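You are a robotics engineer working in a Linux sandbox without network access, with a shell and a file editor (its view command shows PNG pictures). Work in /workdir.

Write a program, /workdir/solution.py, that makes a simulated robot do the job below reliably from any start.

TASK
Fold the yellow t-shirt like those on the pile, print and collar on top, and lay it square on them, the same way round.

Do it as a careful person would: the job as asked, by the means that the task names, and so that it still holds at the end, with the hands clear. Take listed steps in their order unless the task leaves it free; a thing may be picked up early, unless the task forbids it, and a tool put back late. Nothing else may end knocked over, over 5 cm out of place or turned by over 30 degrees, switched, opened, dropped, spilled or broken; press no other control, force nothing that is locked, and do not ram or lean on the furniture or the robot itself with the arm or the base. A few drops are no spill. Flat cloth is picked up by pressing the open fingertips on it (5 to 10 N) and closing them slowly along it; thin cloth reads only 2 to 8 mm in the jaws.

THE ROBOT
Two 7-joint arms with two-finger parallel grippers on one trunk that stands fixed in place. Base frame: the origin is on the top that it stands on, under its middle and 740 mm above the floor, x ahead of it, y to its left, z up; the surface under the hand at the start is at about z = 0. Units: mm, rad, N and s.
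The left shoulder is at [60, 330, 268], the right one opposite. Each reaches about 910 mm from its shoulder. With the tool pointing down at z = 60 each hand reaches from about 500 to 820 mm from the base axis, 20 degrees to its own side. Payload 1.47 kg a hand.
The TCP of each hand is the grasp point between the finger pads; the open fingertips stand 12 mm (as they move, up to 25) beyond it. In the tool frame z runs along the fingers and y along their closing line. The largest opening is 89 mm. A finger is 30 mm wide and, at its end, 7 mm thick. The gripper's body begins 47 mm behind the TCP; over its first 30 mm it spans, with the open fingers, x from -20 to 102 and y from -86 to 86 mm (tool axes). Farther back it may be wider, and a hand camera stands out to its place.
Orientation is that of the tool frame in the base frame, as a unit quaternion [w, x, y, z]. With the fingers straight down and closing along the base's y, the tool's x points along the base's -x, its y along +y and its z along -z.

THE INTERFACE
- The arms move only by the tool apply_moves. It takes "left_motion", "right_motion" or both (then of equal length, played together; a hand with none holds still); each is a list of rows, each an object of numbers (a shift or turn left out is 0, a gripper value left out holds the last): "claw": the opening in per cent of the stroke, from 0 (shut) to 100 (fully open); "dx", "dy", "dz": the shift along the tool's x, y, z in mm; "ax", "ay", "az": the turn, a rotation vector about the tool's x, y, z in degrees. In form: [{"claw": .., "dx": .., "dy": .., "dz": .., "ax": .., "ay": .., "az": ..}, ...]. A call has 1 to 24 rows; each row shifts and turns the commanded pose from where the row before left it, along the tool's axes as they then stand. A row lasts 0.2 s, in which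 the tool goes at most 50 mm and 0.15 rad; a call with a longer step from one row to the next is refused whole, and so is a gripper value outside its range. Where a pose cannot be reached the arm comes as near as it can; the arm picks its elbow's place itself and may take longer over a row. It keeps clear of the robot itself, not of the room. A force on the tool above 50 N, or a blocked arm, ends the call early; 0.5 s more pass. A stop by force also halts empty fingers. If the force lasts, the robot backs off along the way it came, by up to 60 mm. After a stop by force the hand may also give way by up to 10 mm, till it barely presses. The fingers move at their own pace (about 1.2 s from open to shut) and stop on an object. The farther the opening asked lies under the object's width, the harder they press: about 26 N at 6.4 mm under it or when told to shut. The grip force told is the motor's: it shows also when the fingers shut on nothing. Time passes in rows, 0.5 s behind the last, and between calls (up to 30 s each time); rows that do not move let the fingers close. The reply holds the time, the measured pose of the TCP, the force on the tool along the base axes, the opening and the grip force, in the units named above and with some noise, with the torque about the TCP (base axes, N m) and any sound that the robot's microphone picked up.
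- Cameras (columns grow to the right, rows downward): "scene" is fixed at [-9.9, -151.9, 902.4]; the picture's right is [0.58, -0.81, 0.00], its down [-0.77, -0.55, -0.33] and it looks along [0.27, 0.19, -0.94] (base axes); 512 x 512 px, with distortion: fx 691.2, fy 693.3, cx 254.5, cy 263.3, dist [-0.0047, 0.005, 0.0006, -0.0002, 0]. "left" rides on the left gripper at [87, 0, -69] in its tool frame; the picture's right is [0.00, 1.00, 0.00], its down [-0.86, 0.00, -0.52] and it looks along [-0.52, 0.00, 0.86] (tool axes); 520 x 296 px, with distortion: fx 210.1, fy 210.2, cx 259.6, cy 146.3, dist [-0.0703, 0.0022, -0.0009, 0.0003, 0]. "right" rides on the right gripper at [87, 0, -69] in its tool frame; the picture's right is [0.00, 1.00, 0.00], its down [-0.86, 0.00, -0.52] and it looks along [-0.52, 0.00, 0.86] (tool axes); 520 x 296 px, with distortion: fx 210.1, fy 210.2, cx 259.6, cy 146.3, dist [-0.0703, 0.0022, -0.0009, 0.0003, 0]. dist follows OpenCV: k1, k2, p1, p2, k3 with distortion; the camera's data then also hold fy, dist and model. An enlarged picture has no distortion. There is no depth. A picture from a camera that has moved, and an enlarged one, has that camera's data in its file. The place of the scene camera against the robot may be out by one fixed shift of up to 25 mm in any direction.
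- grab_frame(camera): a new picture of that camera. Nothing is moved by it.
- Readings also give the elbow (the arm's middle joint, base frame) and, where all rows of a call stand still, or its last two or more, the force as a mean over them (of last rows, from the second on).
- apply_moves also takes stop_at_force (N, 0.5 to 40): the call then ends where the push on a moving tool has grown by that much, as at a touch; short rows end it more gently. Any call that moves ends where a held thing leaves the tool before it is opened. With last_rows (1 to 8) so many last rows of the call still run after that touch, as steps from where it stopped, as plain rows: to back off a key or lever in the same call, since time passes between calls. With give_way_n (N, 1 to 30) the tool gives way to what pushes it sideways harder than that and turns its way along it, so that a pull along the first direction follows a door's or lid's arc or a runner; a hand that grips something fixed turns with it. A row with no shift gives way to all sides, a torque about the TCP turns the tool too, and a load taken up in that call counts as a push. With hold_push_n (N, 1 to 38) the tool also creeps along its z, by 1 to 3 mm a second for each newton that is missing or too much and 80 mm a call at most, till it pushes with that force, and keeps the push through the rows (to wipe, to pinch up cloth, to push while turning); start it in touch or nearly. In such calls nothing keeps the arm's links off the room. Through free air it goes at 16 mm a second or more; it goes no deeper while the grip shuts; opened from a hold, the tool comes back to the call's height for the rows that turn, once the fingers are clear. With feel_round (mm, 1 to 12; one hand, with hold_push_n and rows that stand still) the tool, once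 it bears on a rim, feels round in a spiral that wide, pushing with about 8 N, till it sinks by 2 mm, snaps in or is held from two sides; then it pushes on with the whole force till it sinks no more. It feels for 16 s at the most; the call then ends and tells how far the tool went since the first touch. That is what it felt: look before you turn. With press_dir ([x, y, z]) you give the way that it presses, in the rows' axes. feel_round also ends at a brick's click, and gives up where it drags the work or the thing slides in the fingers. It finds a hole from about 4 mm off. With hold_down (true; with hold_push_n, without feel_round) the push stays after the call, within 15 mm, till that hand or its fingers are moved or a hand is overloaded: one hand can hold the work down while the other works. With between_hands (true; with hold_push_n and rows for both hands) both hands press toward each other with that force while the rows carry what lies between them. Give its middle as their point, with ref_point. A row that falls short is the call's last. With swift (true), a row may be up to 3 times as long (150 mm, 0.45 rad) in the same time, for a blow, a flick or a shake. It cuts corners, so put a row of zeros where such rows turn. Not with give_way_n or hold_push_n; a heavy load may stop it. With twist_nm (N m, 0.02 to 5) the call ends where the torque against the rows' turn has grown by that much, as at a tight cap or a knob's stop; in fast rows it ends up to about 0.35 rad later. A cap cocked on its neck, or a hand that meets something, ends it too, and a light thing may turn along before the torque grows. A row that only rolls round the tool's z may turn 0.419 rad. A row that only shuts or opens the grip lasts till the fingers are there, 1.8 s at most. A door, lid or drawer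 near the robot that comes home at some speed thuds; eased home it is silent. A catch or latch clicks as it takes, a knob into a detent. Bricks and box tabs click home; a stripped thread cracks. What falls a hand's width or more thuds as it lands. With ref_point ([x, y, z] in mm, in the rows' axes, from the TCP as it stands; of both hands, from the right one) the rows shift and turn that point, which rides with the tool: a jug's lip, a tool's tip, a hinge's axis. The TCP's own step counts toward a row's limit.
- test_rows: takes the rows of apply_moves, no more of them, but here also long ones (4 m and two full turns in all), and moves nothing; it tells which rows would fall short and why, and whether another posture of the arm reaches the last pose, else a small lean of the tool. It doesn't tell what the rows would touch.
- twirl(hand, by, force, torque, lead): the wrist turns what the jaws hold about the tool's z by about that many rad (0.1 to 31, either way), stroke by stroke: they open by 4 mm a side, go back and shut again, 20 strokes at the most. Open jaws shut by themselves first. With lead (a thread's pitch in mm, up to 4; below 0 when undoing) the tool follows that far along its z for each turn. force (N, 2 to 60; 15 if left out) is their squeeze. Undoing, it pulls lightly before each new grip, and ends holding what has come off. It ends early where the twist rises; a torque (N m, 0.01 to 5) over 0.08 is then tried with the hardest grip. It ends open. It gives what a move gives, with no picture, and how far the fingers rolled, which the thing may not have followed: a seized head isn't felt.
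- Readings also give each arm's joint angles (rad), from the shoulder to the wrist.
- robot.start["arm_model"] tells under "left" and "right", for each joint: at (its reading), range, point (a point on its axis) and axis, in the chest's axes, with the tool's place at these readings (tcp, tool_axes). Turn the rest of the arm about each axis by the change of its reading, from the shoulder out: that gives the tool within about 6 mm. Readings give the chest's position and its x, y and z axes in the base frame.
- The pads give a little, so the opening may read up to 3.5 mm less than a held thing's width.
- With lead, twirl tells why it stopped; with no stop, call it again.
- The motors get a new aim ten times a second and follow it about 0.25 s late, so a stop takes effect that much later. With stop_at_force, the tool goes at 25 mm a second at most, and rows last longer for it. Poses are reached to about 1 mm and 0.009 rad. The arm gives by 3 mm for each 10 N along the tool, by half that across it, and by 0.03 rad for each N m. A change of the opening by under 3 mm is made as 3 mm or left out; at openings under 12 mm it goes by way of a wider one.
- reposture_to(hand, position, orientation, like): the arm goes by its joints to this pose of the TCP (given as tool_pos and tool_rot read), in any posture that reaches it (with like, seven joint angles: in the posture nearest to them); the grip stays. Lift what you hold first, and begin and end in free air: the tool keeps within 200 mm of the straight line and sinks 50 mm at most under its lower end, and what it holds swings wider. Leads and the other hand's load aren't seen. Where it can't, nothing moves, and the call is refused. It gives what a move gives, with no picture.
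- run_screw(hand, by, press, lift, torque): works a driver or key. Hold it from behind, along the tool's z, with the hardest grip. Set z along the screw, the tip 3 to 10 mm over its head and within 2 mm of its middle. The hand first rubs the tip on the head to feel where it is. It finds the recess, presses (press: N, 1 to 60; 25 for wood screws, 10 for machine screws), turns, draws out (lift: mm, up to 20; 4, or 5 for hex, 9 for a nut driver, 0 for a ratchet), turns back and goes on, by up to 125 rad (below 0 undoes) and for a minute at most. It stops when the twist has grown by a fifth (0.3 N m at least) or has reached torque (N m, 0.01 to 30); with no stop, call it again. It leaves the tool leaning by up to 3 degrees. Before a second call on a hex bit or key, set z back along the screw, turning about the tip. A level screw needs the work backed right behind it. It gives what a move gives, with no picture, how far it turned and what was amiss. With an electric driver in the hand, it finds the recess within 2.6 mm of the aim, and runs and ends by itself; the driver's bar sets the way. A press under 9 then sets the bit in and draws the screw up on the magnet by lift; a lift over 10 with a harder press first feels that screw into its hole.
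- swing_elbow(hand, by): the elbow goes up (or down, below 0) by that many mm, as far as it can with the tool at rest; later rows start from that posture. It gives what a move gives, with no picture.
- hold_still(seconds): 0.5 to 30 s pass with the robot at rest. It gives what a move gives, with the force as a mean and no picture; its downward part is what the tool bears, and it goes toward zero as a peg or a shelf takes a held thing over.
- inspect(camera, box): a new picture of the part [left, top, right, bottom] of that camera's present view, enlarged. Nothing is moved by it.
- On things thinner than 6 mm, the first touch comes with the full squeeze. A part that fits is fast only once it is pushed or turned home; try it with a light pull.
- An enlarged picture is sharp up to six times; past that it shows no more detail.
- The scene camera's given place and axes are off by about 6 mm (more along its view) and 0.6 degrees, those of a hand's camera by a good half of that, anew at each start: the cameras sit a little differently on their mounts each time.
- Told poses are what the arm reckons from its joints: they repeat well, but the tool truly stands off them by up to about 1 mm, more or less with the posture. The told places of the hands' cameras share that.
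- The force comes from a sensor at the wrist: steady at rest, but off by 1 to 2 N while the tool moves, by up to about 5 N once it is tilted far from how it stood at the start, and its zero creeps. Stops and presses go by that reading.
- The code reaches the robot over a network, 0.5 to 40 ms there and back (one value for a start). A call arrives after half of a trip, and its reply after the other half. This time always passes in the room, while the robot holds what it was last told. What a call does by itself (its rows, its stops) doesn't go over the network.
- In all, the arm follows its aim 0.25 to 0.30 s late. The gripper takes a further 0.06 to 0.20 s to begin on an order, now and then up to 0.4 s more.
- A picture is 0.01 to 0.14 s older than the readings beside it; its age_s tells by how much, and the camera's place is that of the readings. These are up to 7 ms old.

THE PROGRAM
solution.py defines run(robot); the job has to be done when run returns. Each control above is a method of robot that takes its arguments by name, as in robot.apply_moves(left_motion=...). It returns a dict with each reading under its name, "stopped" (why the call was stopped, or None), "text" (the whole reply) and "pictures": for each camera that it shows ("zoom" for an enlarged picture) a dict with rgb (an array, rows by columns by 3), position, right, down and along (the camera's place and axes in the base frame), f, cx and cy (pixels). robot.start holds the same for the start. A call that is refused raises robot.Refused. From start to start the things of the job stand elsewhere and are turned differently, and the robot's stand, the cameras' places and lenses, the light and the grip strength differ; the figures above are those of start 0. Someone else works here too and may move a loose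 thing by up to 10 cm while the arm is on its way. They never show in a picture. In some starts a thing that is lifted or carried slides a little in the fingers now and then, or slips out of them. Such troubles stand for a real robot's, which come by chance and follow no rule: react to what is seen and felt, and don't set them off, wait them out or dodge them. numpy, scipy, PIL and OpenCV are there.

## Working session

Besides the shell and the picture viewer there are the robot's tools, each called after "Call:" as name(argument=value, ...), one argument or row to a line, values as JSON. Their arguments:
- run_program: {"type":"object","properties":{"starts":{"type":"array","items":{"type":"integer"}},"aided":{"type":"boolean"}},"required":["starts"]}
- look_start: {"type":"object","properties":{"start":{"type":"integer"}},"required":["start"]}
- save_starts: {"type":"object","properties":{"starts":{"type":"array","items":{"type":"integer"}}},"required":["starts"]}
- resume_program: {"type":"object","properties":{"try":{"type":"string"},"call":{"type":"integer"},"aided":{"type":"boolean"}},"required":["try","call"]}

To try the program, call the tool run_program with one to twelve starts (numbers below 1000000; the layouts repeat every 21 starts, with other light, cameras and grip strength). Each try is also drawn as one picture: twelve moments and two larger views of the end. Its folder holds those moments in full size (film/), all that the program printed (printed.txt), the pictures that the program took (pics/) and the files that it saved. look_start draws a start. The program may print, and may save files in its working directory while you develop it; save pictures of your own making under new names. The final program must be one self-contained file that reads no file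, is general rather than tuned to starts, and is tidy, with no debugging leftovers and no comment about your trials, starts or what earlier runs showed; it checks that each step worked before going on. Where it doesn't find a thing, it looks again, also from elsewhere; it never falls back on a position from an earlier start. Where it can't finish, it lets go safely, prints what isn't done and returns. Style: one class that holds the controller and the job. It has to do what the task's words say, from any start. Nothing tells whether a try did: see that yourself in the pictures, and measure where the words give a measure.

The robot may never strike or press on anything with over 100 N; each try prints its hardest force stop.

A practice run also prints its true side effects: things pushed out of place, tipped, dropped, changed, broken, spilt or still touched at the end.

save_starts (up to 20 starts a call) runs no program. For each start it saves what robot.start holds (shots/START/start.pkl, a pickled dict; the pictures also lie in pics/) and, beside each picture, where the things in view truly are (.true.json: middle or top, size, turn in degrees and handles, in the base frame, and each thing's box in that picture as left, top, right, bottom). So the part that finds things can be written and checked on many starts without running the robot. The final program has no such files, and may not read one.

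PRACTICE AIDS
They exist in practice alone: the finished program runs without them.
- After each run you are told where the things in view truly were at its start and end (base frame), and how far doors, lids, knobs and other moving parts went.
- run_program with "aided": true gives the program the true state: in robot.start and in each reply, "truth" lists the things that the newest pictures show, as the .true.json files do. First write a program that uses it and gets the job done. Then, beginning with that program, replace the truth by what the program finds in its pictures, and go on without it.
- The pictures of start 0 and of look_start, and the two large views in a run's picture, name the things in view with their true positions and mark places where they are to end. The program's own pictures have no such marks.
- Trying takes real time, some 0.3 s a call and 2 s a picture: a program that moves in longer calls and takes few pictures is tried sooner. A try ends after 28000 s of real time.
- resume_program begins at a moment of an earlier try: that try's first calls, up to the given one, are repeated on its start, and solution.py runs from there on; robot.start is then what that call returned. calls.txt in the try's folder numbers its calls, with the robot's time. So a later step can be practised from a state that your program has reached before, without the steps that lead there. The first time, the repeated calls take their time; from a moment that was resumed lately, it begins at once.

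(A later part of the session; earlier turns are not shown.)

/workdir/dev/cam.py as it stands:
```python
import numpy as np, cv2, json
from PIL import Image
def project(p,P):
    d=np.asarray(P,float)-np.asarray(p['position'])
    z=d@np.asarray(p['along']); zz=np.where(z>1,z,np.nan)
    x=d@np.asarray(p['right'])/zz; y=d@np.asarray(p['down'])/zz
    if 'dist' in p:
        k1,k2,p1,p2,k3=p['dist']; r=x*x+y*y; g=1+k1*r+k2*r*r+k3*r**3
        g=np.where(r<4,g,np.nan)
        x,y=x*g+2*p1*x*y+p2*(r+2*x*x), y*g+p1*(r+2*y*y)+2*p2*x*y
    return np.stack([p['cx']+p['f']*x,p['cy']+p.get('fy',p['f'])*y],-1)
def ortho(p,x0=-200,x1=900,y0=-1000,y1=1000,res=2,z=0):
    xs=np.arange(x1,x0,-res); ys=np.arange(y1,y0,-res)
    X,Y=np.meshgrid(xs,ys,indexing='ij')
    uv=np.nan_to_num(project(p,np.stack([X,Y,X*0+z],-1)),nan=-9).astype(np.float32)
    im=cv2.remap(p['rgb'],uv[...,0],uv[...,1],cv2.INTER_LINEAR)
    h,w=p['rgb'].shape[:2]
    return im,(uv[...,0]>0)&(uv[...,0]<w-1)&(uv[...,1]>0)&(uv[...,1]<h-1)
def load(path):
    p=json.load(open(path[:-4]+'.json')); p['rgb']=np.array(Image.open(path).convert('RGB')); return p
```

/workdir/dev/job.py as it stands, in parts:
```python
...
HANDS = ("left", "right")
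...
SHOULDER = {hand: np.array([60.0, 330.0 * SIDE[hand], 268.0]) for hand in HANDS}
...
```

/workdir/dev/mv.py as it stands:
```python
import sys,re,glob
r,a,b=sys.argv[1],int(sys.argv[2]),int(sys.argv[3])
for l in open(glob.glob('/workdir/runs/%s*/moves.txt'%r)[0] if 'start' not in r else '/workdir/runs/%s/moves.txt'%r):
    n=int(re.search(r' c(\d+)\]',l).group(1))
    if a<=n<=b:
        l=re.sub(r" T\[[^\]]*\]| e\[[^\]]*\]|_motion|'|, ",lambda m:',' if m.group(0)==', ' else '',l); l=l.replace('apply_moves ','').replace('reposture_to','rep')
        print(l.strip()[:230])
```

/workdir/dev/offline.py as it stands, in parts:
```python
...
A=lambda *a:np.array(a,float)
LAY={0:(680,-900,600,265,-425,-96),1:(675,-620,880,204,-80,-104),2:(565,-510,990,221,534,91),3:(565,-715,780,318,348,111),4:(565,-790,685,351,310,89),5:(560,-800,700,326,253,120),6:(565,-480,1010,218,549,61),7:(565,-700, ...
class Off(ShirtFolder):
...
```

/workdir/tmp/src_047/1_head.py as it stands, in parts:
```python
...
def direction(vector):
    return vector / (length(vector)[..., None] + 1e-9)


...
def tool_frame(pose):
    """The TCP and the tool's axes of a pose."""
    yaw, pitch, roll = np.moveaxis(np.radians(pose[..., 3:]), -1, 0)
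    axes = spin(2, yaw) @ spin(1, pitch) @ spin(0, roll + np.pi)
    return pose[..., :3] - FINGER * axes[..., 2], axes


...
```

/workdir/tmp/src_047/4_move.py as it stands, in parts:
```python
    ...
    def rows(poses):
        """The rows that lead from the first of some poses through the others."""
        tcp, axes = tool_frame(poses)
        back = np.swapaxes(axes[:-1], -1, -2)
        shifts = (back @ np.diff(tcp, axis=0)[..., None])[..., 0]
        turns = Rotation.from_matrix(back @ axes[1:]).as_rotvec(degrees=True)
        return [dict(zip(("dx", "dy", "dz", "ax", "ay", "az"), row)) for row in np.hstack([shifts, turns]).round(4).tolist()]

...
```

```bash
cd /workdir; for s in 58 48 62 46; do n=$(grep "> stack" runs/047_start$s/log.txt | sed -E 's/.* c([0-9]+)\].*/\1/'); echo == $s; grep "  pile" runs/047_start$s/log.txt | tail -n 30 | awk -v n=$n '{split($3,a,/[c\]]/); if (a[2]+0<=n) l=$0} END{print l}' | cut -c1-200; python dev/mv.py 047_start$s $((n+3)) $((n+22)); done
```

```text
== 58
[1597s t=313 c163]   pile Pile(centre=array([272.5, 450.1]), collar=np.float64(170.5376739501953), length=np.float64(216.22698033934284), width=np.float64(181.720795689223), top=np.float64(60.19226556
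[1610s t=324 c166] {left: 1,right: 1} l:[230,-226,110,4,0,12] F[-0.2,0.0,0.0] o56.3 q3=0.0 r:[479,-206,110,4,0,0] F[0.3,-0.3,1.0] o56.8 q3=0.1
[1616s t=325 c167] {left: 4,right: 4} l:[281,-221,14,5,0,10] F[0.1,0.6,-0.3] o56.3 q3=0.0 r:[428,-209,17,5,12,10] F[0.3,-0.1,0.8] o56.8 q3=-0.0
[1652s t=327 c168] {left: 9,right: 9,hold_push_n: 7.0} l:[279,-190,6,4,0,20] F[0.4,-1.0,2.8] o6.4 q3=-0.0 r:[424,-178,13,4,12,20] F[0.7,-1.4,2.8] o6.7 q3=0.1
[1678s t=329 c169] {left: 4,right: 4} l:[275,-180,92,4,0,0] F[0.7,0.3,0.0] o6.4 q3=0.0 r:[426,-170,92,5,12,23] F[-0.3,-0.5,0.5] o6.4 q3=0.0
[1779s t=334 c170] {left: 24,right: 24} l:[319,231,284,-51,0,-12] F[0.4,-0.3,-0.2] o6.4 q3=-0.6 r:[415,117,281,-51,12,0] F[0.4,0.0,-0.2] o6.1 q3=0.3
[1814s t=336 c171] rep {hand: left} l:[321,231,280,-51,0,-12] F[0.6,0.0,0.3] o6.4 q3=-0.0 r:[414,116,281,-51,12,0] F[0.5,-0.2,0.0] o6.1 q3=0.3
[1885s t=340 c172] {left: 12,right: 12} l:[399,509,280,-99,0,0] F[0.4,-0.3,-0.2] o6.4 q3=-0.6 r:[373,362,281,-99,24,0] F[0.4,0.2,0.3] o6.1 q3=0.2
[1918s t=342 c173] rep {hand: left} l:[399,510,281,-99,0,0] F[0.4,-0.2,0.0] o6.4 q3=-0.0 r:[373,362,281,-99,24,0] F[0.4,0.3,0.3] o6.1 q3=0.2
[1939s t=344 c174] hold_still {seconds: 1.0} l:[399,510,281,-99,0,0] F[0.3,-0.2,0.2] o6.4 q3=-0.0 r:[373,362,281,-99,24,0] F[0.4,0.3,0.3] o6.1 q3=0.2
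[2006s t=347 c175] {left: 16,right: 16} l:[226,538,87,-84,-12,12] F[0.5,-0.1,0.1] o6.4 q3=-0.5 r:[201,390,88,-85,12,-12] F[1.1,-0.1,1.5] o6.1 q3=0.3
[2040s t=349 c178] {left: 3,right: 3} l:[226,538,86,-84,-12,12] F[0.6,0.1,0.3] o40.3 q3=-0.5 r:[200,389,86,-85,12,-12] F[0.7,-0.2,0.9] o40.0 q3=0.3
[2068s t=351 c179] {left: 8,right: 8} l:[189,544,148,-84,-12,0] F[0.4,0.0,0.3] o40.3 q3=-0.4 r:[163,396,147,-75,46,-36] F[0.5,-0.7,0.8] o40.0 q3=0.8
[2074s t=353 c180] rep {hand: right} l:[189,544,147,-84,-12,0] F[0.4,0.0,0.3] o40.3 q3=-0.4 r:[164,396,147,-75,46,-36] F[0.5,0.0,0.4] o40.0 q3=0.0
[2075s t=354 c181] {left: 2,right: 2} l:[203,541,187,-84,-12,0] F[0.5,-0.1,-0.1] o40.3 q3=-0.3 r:[178,394,187,-69,60,-36] F[0.4,-0.1,0.6] o40.0 q3=0.1
[2081s t=358 c184] rep {hand: right} l:[203,541,187,-84,-12,0] F[0.6,0.1,0.0] o40.3 q3=-0.3 r:[400,-440,259,0,0,0] F[0.8,-0.1,0.5] o40.0 q3=-0.0
[2083s t=360 c185] rep {hand: left} l:[209,467,361,-15,-12,0] F[0.5,0.3,-0.3] o40.3 q3=0.0 r:[400,-440,259,0,0,0] F[0.8,0.0,0.5] o40.0 q3=-0.0
== 48
[2638s t=479 c239]   pile Pile(centre=array([383.4, 451.9]), collar=np.float64(146.97612762451172), length=np.float64(215.10750034950848), width=np.float64(180.91823727896121), top=np.float64(59.40471
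[2650s t=488 c242] {left: 1,right: 1} l:[232,-195,110,-4,0,12] F[-0.2,0.0,-0.4] o56.8 q3=0.0 r:[482,-212,110,-4,12,12] F[-0.5,-0.4,-0.9] o56.4 q3=0.1
[2655s t=489 c243] {left: 3,right: 3} l:[281,-197,15,-4,0,10] F[-0.2,0.0,0.0] o56.8 q3=0.0 r:[433,-209,17,-4,12,10] F[-0.6,-0.2,-0.7] o56.4 q3=0.0
[2675s t=492 c244] {left: 9,right: 9,hold_push_n: 7.0} l:[284,-168,8,-4,0,20] F[-0.5,-1.3,3.7] o8.0 q3=-0.0 r:[433,-176,8,-4,12,20] F[-0.6,-2.2,3.4] o5.2 q3=0.1
[2688s t=493 c245] {left: 4,right: 4} l:[282,-156,91,-4,0,12] F[-0.5,0.4,-0.3] o7.6 q3=0.0 r:[436,-170,92,11,12,24] F[-0.8,-0.5,-1.6] o4.0 q3=0.1
[2738s t=498 c246] {left: 24,right: 24} l:[397,226,284,-67,0,0] F[0.0,0.0,-0.3] o7.2 q3=-0.5 r:[456,86,283,-68,12,0] F[-0.5,-0.4,-0.9] o4.4 q3=0.3
[2747s t=500 c247] {left: 2,right: 2} l:[413,264,283,-75,0,0] F[0.0,-0.2,-0.4] o7.2 q3=-0.6 r:[454,116,283,-76,12,0] F[-0.3,-0.2,-1.3] o4.4 q3=0.3
[2754s t=500 c248] {left: 1,right: 1} l:[427,289,283,-81,0,0] F[-0.2,-0.3,-0.7] o7.2 q3=-0.7 r:[452,140,284,-81,12,0] F[-0.4,-0.3,-1.3] o4.4 q3=0.3
[2769s t=502 c249] rep {hand: left} l:[428,289,281,-81,0,0] F[-0.1,-0.1,-0.3] o7.2 q3=-0.0 r:[451,140,283,-82,12,0] F[-0.4,-0.2,-1.3] o4.4 q3=0.3
[2791s t=505 c250] {left: 7,right: 7} l:[522,455,281,-123,0,0] F[0.0,-0.1,-0.2] o7.2 q3=-0.3 r:[439,327,283,-108,24,0] F[-0.1,-1.2,-1.7] o4.4 q3=0.2
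[2805s t=507 c251] rep {hand: left} l:[522,455,281,-123,0,0] F[0.0,-0.3,-0.4] o7.2 q3=-0.3 r:[439,327,283,-108,24,0] F[-0.2,-1.1,-1.8] o4.4 q3=0.2
[2817s t=508 c252] hold_still {seconds: 1.0} l:[522,455,281,-123,0,0] F[-0.2,-0.1,-0.4] o7.2 q3=-0.3 r:[439,327,283,-108,24,0] F[-0.2,-1.1,-1.7] o4.4 q3=0.2
[2851s t=511 c253] {left: 12,right: 12} l:[413,527,145,-123,0,0] F[-0.1,-0.2,-0.2] o7.2 q3=-0.4 r:[332,397,146,-108,24,-12] F[0.0,-1.4,-1.7] o4.4 q3=0.3
[2862s t=512 c254] {left: 1,right: 1} l:[402,533,130,-123,0,0] F[0.2,-0.1,-0.1] o7.2 q3=-0.4 r:[321,404,132,-108,24,-12] F[-0.3,-1.1,-1.5] o4.4 q3=0.3
[2874s t=513 c255] rep {hand: right} l:[402,533,130,-123,0,0] F[0.1,-0.3,-0.1] o7.2 q3=-0.4 r:[320,404,129,-108,24,-12] F[-0.6,-1.2,-1.7] o4.4 q3=0.0
[2888s t=514 c256] {left: 3,right: 3} l:[372,554,87,-123,0,0] F[0.2,-0.8,0.1] o7.2 q3=-0.5 r:[290,424,86,-108,24,-12] F[0.2,-1.1,-1.5] o4.4 q3=0.0
[2908s t=516 c259] {left: 3,right: 3} l:[372,554,87,-123,0,0] F[-0.2,-0.1,0.0] o40.0 q3=-0.5 r:[290,424,86,-108,24,-12] F[-0.2,-1.1,-1.7] o40.4 q3=0.0
[2921s t=519 c260] {left: 5,right: 5} l:[352,566,187,-108,0,0] F[0.1,-0.2,-0.2] o40.0 q3=-0.5 r:[270,437,185,-108,36,-24] F[-0.6,-1.6,-1.8] o40.4 q3=0.2
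== 62
[1327s t=308 c167]   pile Pile(centre=array([300.6, 384.8]), collar=np.float64(-157.24902153015137), length=np.float64(217.11303378383036), width=np.float64(181.8502749500841), top=np.float64(59.96741
[1339s t=316 c170] {left: 1,right: 1} l:[237,-219,110,2,0,12] F[-0.5,-0.5,-0.2] o56.8 q3=0.0 r:[487,-208,110,2,0,0] F[-0.1,0.3,0.2] o56.8 q3=0.1
[1345s t=318 c171] {left: 4,right: 4} l:[288,-217,14,2,0,10] F[-0.7,-0.5,-0.5] o56.8 q3=-0.0 r:[436,-212,17,3,12,10] F[-0.5,0.0,0.7] o56.8 q3=-0.0
[1377s t=320 c172] {left: 9,right: 9,hold_push_n: 7.0} l:[288,-188,10,2,0,20] F[-1.4,-1.6,5.4] o8.3 q3=-0.0 r:[434,-181,11,3,12,20] F[-0.5,-0.4,1.5] o5.1 q3=0.1
[1398s t=322 c173] {left: 4,right: 4} l:[285,-175,90,2,0,1] F[0.0,-0.3,-0.2] o7.7 q3=0.0 r:[436,-171,93,2,12,24] F[-0.5,0.3,0.3] o4.5 q3=0.1
[1463s t=327 c174] {left: 24,right: 24} l:[326,209,283,-34,3,9] F[-0.9,-0.6,-0.5] o7.7 q3=-0.3 r:[450,125,282,-34,12,0] F[-0.2,0.2,0.2] o4.5 q3=0.3
[1492s t=329 c175] {left: 8,right: 8} l:[349,338,284,-49,12,0] F[0.1,-0.9,-0.3] o7.7 q3=-0.6 r:[450,226,283,-49,24,12] F[-0.4,-0.2,0.3] o4.5 q3=0.3
[1513s t=331 c176] rep {hand: left} l:[349,338,280,-49,12,0] F[-0.1,-0.7,-0.5] o7.7 q3=-0.0 r:[449,226,283,-49,24,12] F[-0.4,-0.1,0.4] o4.5 q3=0.3
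[1540s t=333 c177] {left: 7,right: 7} l:[384,499,279,-67,0,0] F[-0.2,-0.6,-0.3] o7.7 q3=-0.4 r:[445,361,283,-68,24,24] F[-0.2,0.4,0.6] o4.5 q3=0.1
[1555s t=334 c178] rep {hand: left} l:[384,498,280,-67,0,0] F[-0.3,-0.2,-0.2] o7.7 q3=-0.0 r:[445,361,283,-68,24,24] F[-0.4,0.2,0.5] o4.5 q3=0.1
[1569s t=336 c179] hold_still {seconds: 1.0} l:[384,498,280,-67,0,0] F[-0.2,-0.4,-0.2] o7.7 q3=-0.0 r:[445,361,283,-68,24,24] F[-0.4,0.3,0.5] o4.5 q3=0.1
[1619s t=340 c180] {left: 16,right: 16} l:[223,431,86,-67,-12,-12] F[1.3,-0.2,1.0] o7.2 q3=-0.2 r:[284,293,90,-68,0,12] F[-0.2,0.0,0.9] o4.5 q3=0.0
[1649s t=341 c183] {left: 3,right: 3} l:[223,431,86,-67,-12,-12] F[0.7,-0.3,0.7] o40.3 q3=-0.2 r:[283,294,89,-68,0,12] F[-0.7,-0.1,0.6] o40.3 q3=0.0
[1673s t=343 c184] {left: 2,right: 2} l:[168,407,84,-67,-24,-12] F[1.2,0.1,0.8] o40.3 q3=-0.4 r:[229,270,89,-68,12,12] F[-0.4,0.1,0.5] o40.3 q3=0.1 stopped in row 2 (left hand): the arm was blocked; the commanded pose is now the m
[1718s t=347 c187] rep {hand: right} l:[167,407,84,-67,-24,-12] F[1.3,0.0,0.8] o40.3 q3=-0.4 r:[400,-441,260,0,0,0] F[-0.5,0.0,0.6] o40.3 q3=-0.0  [hardest press of base,trunk or arm so far: 57 N,stops so far: 1]
[1733s t=349 c188] rep {hand: left} l:[268,441,360,-60,-12,0] F[0.1,0.1,-0.1] o40.3 q3=-0.0 r:[400,-440,260,0,0,0] F[-0.5,0.0,0.5] o40.3 q3=-0.0  [hardest press of base,trunk or arm so far: 57 N,stops so far: 1]
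[1735s t=351 c189] {left: 1} l:[268,441,360,-60,-12,0] F[-0.2,0.0,0.1] o88.8 q3=-0.0 r:[400,-440,260,0,0,0] F[-0.4,0.1,0.6] o40.3 q3=-0.0  [hardest press of base,trunk or arm so far: 57 N,stops so far: 1]
== 46
[2655s t=471 c237]   pile Pile(centre=array([355.7, 311. ]), collar=np.float64(-180.0), length=np.float64(214.0), width=np.float64(180.112000000001), top=np.float64(59.60821200597348), mark=array([-39
[2665s t=480 c240] {left: 1,right: 1} l:[242,-255,110,2,0,0] F[0.2,-0.2,0.0] o56.7 q3=0.0 r:[492,-247,110,2,0,12] F[0.1,-0.2,0.4] o57.2 q3=0.1
[2668s t=481 c241] {left: 3,right: 3} l:[290,-253,14,2,0,10] F[0.0,-0.5,-0.1] o56.7 q3=-0.0 r:[444,-249,17,2,12,10] F[-0.1,-0.2,0.3] o57.2 q3=0.1
[2692s t=484 c242] {left: 9,right: 9,hold_push_n: 7.0} l:[290,-225,11,2,0,18] F[0.6,-1.1,6.3] o8.8 q3=-0.0 r:[441,-217,9,2,12,20] F[-0.4,-0.5,1.0] o3.9 q3=0.1
[2706s t=486 c243] {left: 4,right: 4} l:[287,-212,90,2,0,0] F[0.7,-0.1,0.2] o8.1 q3=0.0 r:[444,-210,94,2,12,24] F[-0.4,-0.1,0.1] o3.9 q3=0.1
[2747s t=491 c244] {left: 24,right: 24} l:[397,225,286,-59,0,0] F[0.4,-0.8,-0.5] o7.5 q3=-0.5 r:[476,90,289,-59,12,0] F[0.1,0.0,0.0] o3.9 q3=0.4
[2756s t=492 c245] {left: 3,right: 3} l:[424,292,286,-71,0,0] F[0.2,-0.6,-0.5] o7.5 q3=-0.6 r:[475,143,290,-71,12,0] F[-0.1,0.2,0.3] o3.9 q3=0.3
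[2768s t=494 c246] rep {hand: left} l:[423,290,285,-71,0,0] F[0.1,-0.4,-0.1] o7.5 q3=-0.0 r:[474,143,288,-71,12,0] F[-0.1,0.1,0.0] o3.9 q3=0.3
[2781s t=495 c247] {left: 5,right: 5} l:[470,395,285,-90,0,0] F[0.4,-1.1,-0.2] o7.3 q3=-0.2 r:[472,237,289,-90,12,12] F[0.5,0.1,0.0] o3.6 q3=0.2
[2791s t=497 c248] hold_still {seconds: 1.0} l:[470,395,285,-90,0,0] F[0.3,-0.6,0.0] o7.3 q3=-0.2 r:[471,238,289,-90,12,12] F[0.3,0.2,0.1] o3.6 q3=0.2
[2824s t=501 c249] {left: 16,right: 16} l:[291,394,85,-90,-12,0] F[0.7,-0.3,0.1] o7.3 q3=-0.4 r:[291,238,89,-75,0,12] F[0.2,0.1,0.8] o3.6 q3=0.3
[2845s t=503 c252] {left: 3,right: 3} l:[291,394,85,-90,-12,0] F[0.4,0.1,-0.1] o40.3 q3=-0.4 r:[291,238,90,-75,0,12] F[0.2,-0.2,0.8] o39.5 q3=0.3
[2856s t=504 c253] rep {hand: left} l:[290,394,86,-90,-12,0] F[0.3,0.0,0.0] o40.3 q3=-0.0 r:[290,238,90,-75,0,12] F[0.1,-0.2,0.7] o39.5 q3=0.3
[2866s t=506 c254] {left: 5,right: 5} l:[266,394,186,-105,-24,0] F[0.2,0.1,0.0] o40.3 q3=-0.2 r:[267,238,190,-75,12,12] F[0.0,-0.2,0.6] o40.0 q3=0.3
[2872s t=510 c257] rep {hand: right} l:[266,394,186,-105,-24,0] F[0.2,-0.2,-0.1] o40.3 q3=-0.2 r:[400,-440,260,0,0,0] F[0.3,-0.1,0.5] o39.5 q3=-0.0
[2877s t=515 c258] rep {hand: left} l:[338,248,360,75,-12,0] F[-0.2,-0.2,-0.2] o40.3 q3=-0.0 r:[400,-440,260,0,0,0] F[0.3,0.0,0.3] o39.5 q3=-0.0
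[2878s t=517 c259] {left: 1} l:[338,248,360,75,-12,0] F[0.0,-0.4,0.1] o88.9 q3=0.0 r:[400,-440,260,0,0,0] F[0.3,-0.1,0.5] o39.5 q3=-0.0
```

```bash
cd /workdir; grep -h "c18[0-4]\]" runs/047_start62/moves.txt | cut -c1-620; grep "  pile" runs/047_start62/log.txt | head -1 | cut -c150-; grep -l "hardest press" runs/04[2-7]*/moves.txt; grep -h "blocked" runs/04[2-7]*/moves.txt | cut -c1-420; cat dev/replay.py | head -30
```

```text
[1619s t=340 c180] apply_moves {'left_motion': 16, 'right_motion': 16} l:[223, 431, 86, -67, -12, -12] F[1.3, -0.2, 1.0] T[0.11, 0.08, -0.02] o7.2 q3=-0.2 e[-57, 282, 538] r:[284, 293, 90, -68, 0, 12] F[-0.2, 0.0, 0.9] T[0.01, -0.04, 0.01] o4.5 q3=0.0 e[125, -119, 468]  
[1649s t=341 c183] apply_moves {'left_motion': 3, 'right_motion': 3} l:[223, 431, 86, -67, -12, -12] F[0.7, -0.3, 0.7] T[0.09, 0.15, -0.02] o40.3 q3=-0.2 e[-55, 283, 538] r:[283, 294, 89, -68, 0, 12] F[-0.7, -0.1, 0.6] T[0.0, -0.1, 0.0] o40.3 q3=0.0 e[125, -119, 468]  
[1673s t=343 c184] apply_moves {'left_motion': 2, 'right_motion': 2} l:[168, 407, 84, -67, -24, -12] F[1.2, 0.1, 0.8] T[0.09, 0.17, -0.04] o40.3 q3=-0.4 e[-78, 245, 518] r:[229, 270, 89, -68, 12, 12] F[-0.4, 0.1, 0.5] T[-0.03, -0.05, -0.01] o40.3 q3=0.1 e[112, -165, 510] stopped in row 2 (left hand): the arm was blocked; the commanded pose is now the measured one ['the left forearm leant on something, up to 58 N', 'hardest press of base, trunk or arm so far: 57 N', 'stops so far: 1', 'stopped in row 2 (left hand): the arm was blocked; the commanded pose is now the measured one']
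t64(181.8502749500841), top=np.float64(59.96741976191673), mark=array([-40.3,   3. ]), skew=0.0) 568 [-894.  600.]
runs/042_start10/moves.txt
runs/047_start62/moves.txt
[2198s t=350 c184] apply_moves {'left_motion': 5, 'right_motion': 5} l:[266, 447, 82, -83, -24, 12] F[0.2, 0.3, -0.1] T[-0.04, 0.0, 0.01] o31.1 q3=-0.6 e[-81, 309, 530] r:[240, 270, 87, -83, 0, 0] F[-0.3, 0.0, -0.3] T[0.01, -0.05, 0.01] o31.4 q3=0.3 e[154, -132, 470] stopped in row 1 (left hand): the arm was blocked (forearm on something outside); the commanded pose is now the measured one ['the left forearm leant on
[1518s t=281 c148] apply_moves {'left_motion': 7, 'right_motion': 7, 'hold_push_n': 7.0} l:[412, -149, 5, -1, 0, 19] F[0.2, 0.7, 2.4] T[-0.04, 0.02, -0.01] o3.6 q3=-0.1 e[195, 103, 405] r:[332, -82, 52, 146, 13, -27] F[-2.7, -0.3, -4.7] T[0.26, -0.32, -0.06] o4.1 q3=0.9 e[25, -279, 559] stopped in row 7 (right hand): the arm was blocked; the commanded pose is now the measured one ['stops so far: 1', 'stopped in row 7
[1673s t=343 c184] apply_moves {'left_motion': 2, 'right_motion': 2} l:[168, 407, 84, -67, -24, -12] F[1.2, 0.1, 0.8] T[0.09, 0.17, -0.04] o40.3 q3=-0.4 e[-78, 245, 518] r:[229, 270, 89, -68, 12, 12] F[-0.4, 0.1, 0.5] T[-0.03, -0.05, -0.01] o40.3 q3=0.1 e[112, -165, 510] stopped in row 2 (left hand): the arm was blocked; the commanded pose is now the measured one ['the left forearm leant on something, up to 58 N', 'h
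import sys,pickle,glob; sys.path.insert(0,'/workdir/dev')
from offline import *
class Rep(Off):
    def load(s,run,n):
        f=glob.glob('/workdir/runs/%s*/snap_%03d.pkl'%(run,n))[0]
        d=pickle.load(open(f,'rb')); s.far,s.ends=d['far'],d['ends']; s.pile=Pile(*d['pile']); s.view=d.get('view',[d['picture']]); s.truth=d['truth']; return s.view
    def look(s,*a): return 'left',s.view
    def note(s,*w): print(*w)
    def cloth(s,run,n): return s.cloth_in(s.load(run,n))
```

View /workdir/runs/047_start62/film.png

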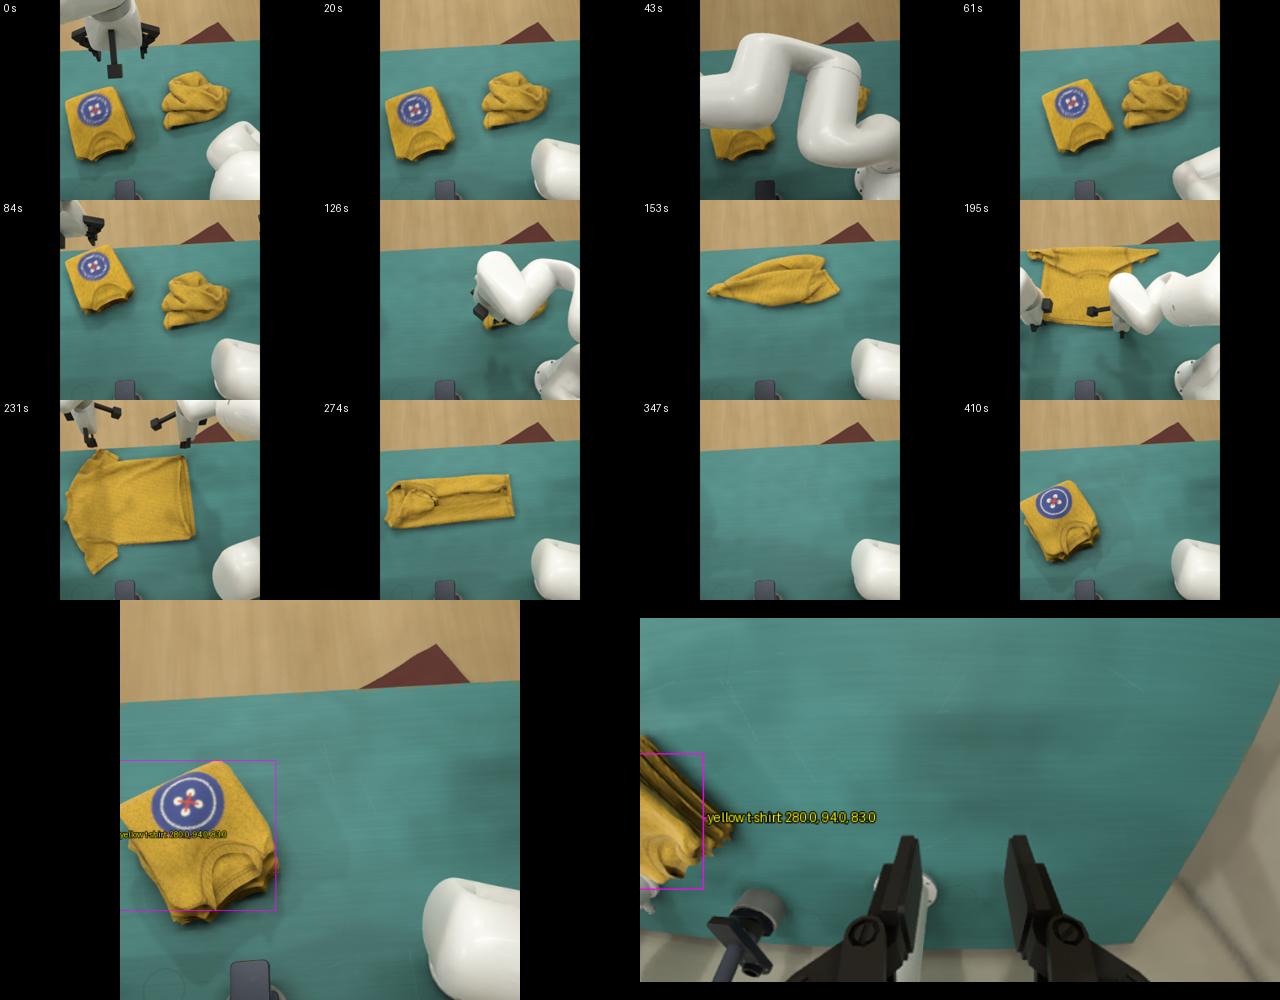

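```bash
cd /workdir; cat > tmp/elb.py <<'E'
import sys,re,glob; sys.path.insert(0,'/workdir/dev')
from offline import *
j=Off(4); rows=[]
for f in glob.glob('runs/04[0-7]*/moves.txt'):
    k=int(f.split('start')[1].split('/')[0])%21
    if k in (0,1,8,12): continue
    far=LAY[k][0]
    for l in open(f):
        for h,m in zip(HANDS,re.findall(r'[lr]:(\[[^\]]*\]).*?q3=(\S+) e(\[[^\]]*\])',l)):
            p=A(*eval(m[0])); e=A(*eval(m[2]))
            if e[0]>-35: continue
            tcp,ax=tool_frame(p); hub=tcp-247*ax[:,2]
            n=direction(np.cross(e-SHOULDER[h],hub-e))
            rows.append((e[0]-(far-730),n[0],'leant' in l and h in l.split('leant')[0][-22:],f.split('/')[1],h,k,e,p))
rows.sort(key=lambda r:r[0]-50*abs(r[1]))
seen=set()
for r in rows:
    key=(r[3],r[4],round(r[0]/3),round(r[1],1))
    if key in seen: continue
    seen.add(key)
    if len(seen)<40 or r[2]: print(round(r[0]),round(r[1],2),*r[2:])
E
python tmp/elb.py
```

```text
69 -0.75 True 042_start10 left 10 [-81. 309. 530.] [266. 447.  82. -83. -24.  12.]
66 -0.62 True 042_start9 left 9 [-99. 276. 513.] [ 223.  481.  184. -104.  -12.    0.]
76 -0.76 False 042_start10 left 10 [-74. 300. 532.] [267. 446.  85. -83. -24.  12.]
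77 -0.76 False 042_start10 left 10 [-73. 301. 533.] [267. 446.  85. -83. -24.  12.]
90 -0.8 False 047_start62 left 20 [-78. 245. 518.] [167. 407.  84. -67. -24. -12.]
85 -0.66 False 042_start9 left 9 [-80. 288. 527.] [ 222.  480.  117. -104.  -12.    0.]
83 -0.57 False 041_start4 left 4 [-82. 274. 524.] [ 237.  398.  180. -105.  -24.    0.]
79 0.43 False 042_start3 left 3 [-86. 361. 526.] [244. 195. 456. -41.   0.   5.]
81 -0.47 False 042_start9 right 9 [ -84. -335.  528.] [ 249. -235.  318. -105.  -25.    0.]
84 0.47 False 047_start46 left 4 [-81. 349. 530.] [234. 195. 455. -14.   0.  12.]
98 -0.73 False 046_start41 right 20 [ -70. -380.  531.] [ 200. -156.  122.   68.   12.    0.]
81 0.37 False 046_start27 left 6 [-84. 307. 528.] [249. 231. 350. 110. -24.   0.]
101 0.77 False 042_start10 left 10 [-49. 459. 513.] [281. 133. 290.   0. -12.   0.]
84 0.43 False 040_start4 left 4 [-81. 324. 530.] [260. 318.  80. -83.  24.   0.]
89 0.5 False 047_start46 left 4 [-76. 362. 531.] [243. 186. 455. -28.   0.   9.]
96 -0.64 False 047_start62 left 20 [-72. 227. 514.] [269. 440. 360. -60. -12.   0.]
105 0.77 False 042_start10 left 10 [-45. 462. 513.] [281. 133. 290.   0. -12.   0.]
88 0.43 False 042_start3 left 3 [-77. 365. 530.] [250. 193. 456. -46.   0.   2.]
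90 0.45 False 042_start5 left 5 [-80. 348. 530.] [224. 144. 371.   0.   9.   0.]
87 -0.39 False 046_start30 right 9 [ -78. -341.  531.] [ 282. -237.  360.  -97.  -16.    0.]
103 -0.71 False 042_start6 left 6 [-62. 214. 513.] [280. 492. 360. -15. -12.   0.]
99 -0.62 False 047_start48 left 6 [-66. 230. 519.] [312. 474. 360. -15. -12.   0.]
103 -0.7 False 042_start9 left 9 [-62. 212. 512.] [286. 500. 360.   0. -12.   0.]
107 -0.77 False 047_start58 left 16 [-58. 194. 505.] [246. 483. 360. -30. -12.   0.]
107 -0.77 False 046_start37 left 16 [-58. 196. 506.] [247. 483. 360. -30. -12.   0.]
100 0.62 False 046_start30 left 9 [-65. 355. 537.] [204. 228. 122. -59.  24.   0.]
88 0.38 False 042_start9 left 9 [-77. 398. 523.] [294. 441. 134.  82. -46.   0.]
103 0.68 False 042_start10 left 10 [-47. 409. 534.] [420. 219. 272.  30. -42.   0.]
93 0.47 False 047_start47 left 5 [-77. 361. 530.] [246. 190. 457. -32.   0.   7.]
107 0.75 False 042_start6 left 6 [-58. 455. 511.] [276. 148. 290.  15. -12.   0.]
89 -0.39 False 041_start4 left 4 [-76. 347. 532.] [286. 397.  81. -90. -12.   0.]
88 -0.37 False 047_start58 right 16 [ -77. -349.  532.] [ 283. -238.  360.  118.    8.    8.]
105 0.71 False 046_start37 left 16 [-60. 442. 516.] [295. 156. 290.  15. -12.   0.]
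89 -0.38 False 045_start4 left 4 [-76. 344. 532.] [286. 393.  81. -90. -12.   0.]
101 0.62 False 046_start30 left 9 [-64. 354. 538.] [204. 228. 122. -59.  24.   0.]
108 0.74 False 042_start2 left 2 [-57. 455. 512.] [286. 156. 289.  15. -12.   0.]
111 0.79 False 042_start9 left 9 [-54. 479. 499.] [260. 143. 289.   0. -12.   0.]
108 0.73 False 042_start10 left 10 [-42. 445. 523.] [229. 153. 110. 180.   0.   0.]
101 -0.59 False 042_start2 left 2 [-64. 237. 522.] [305. 447. 430. -15. -12.   0.]
```

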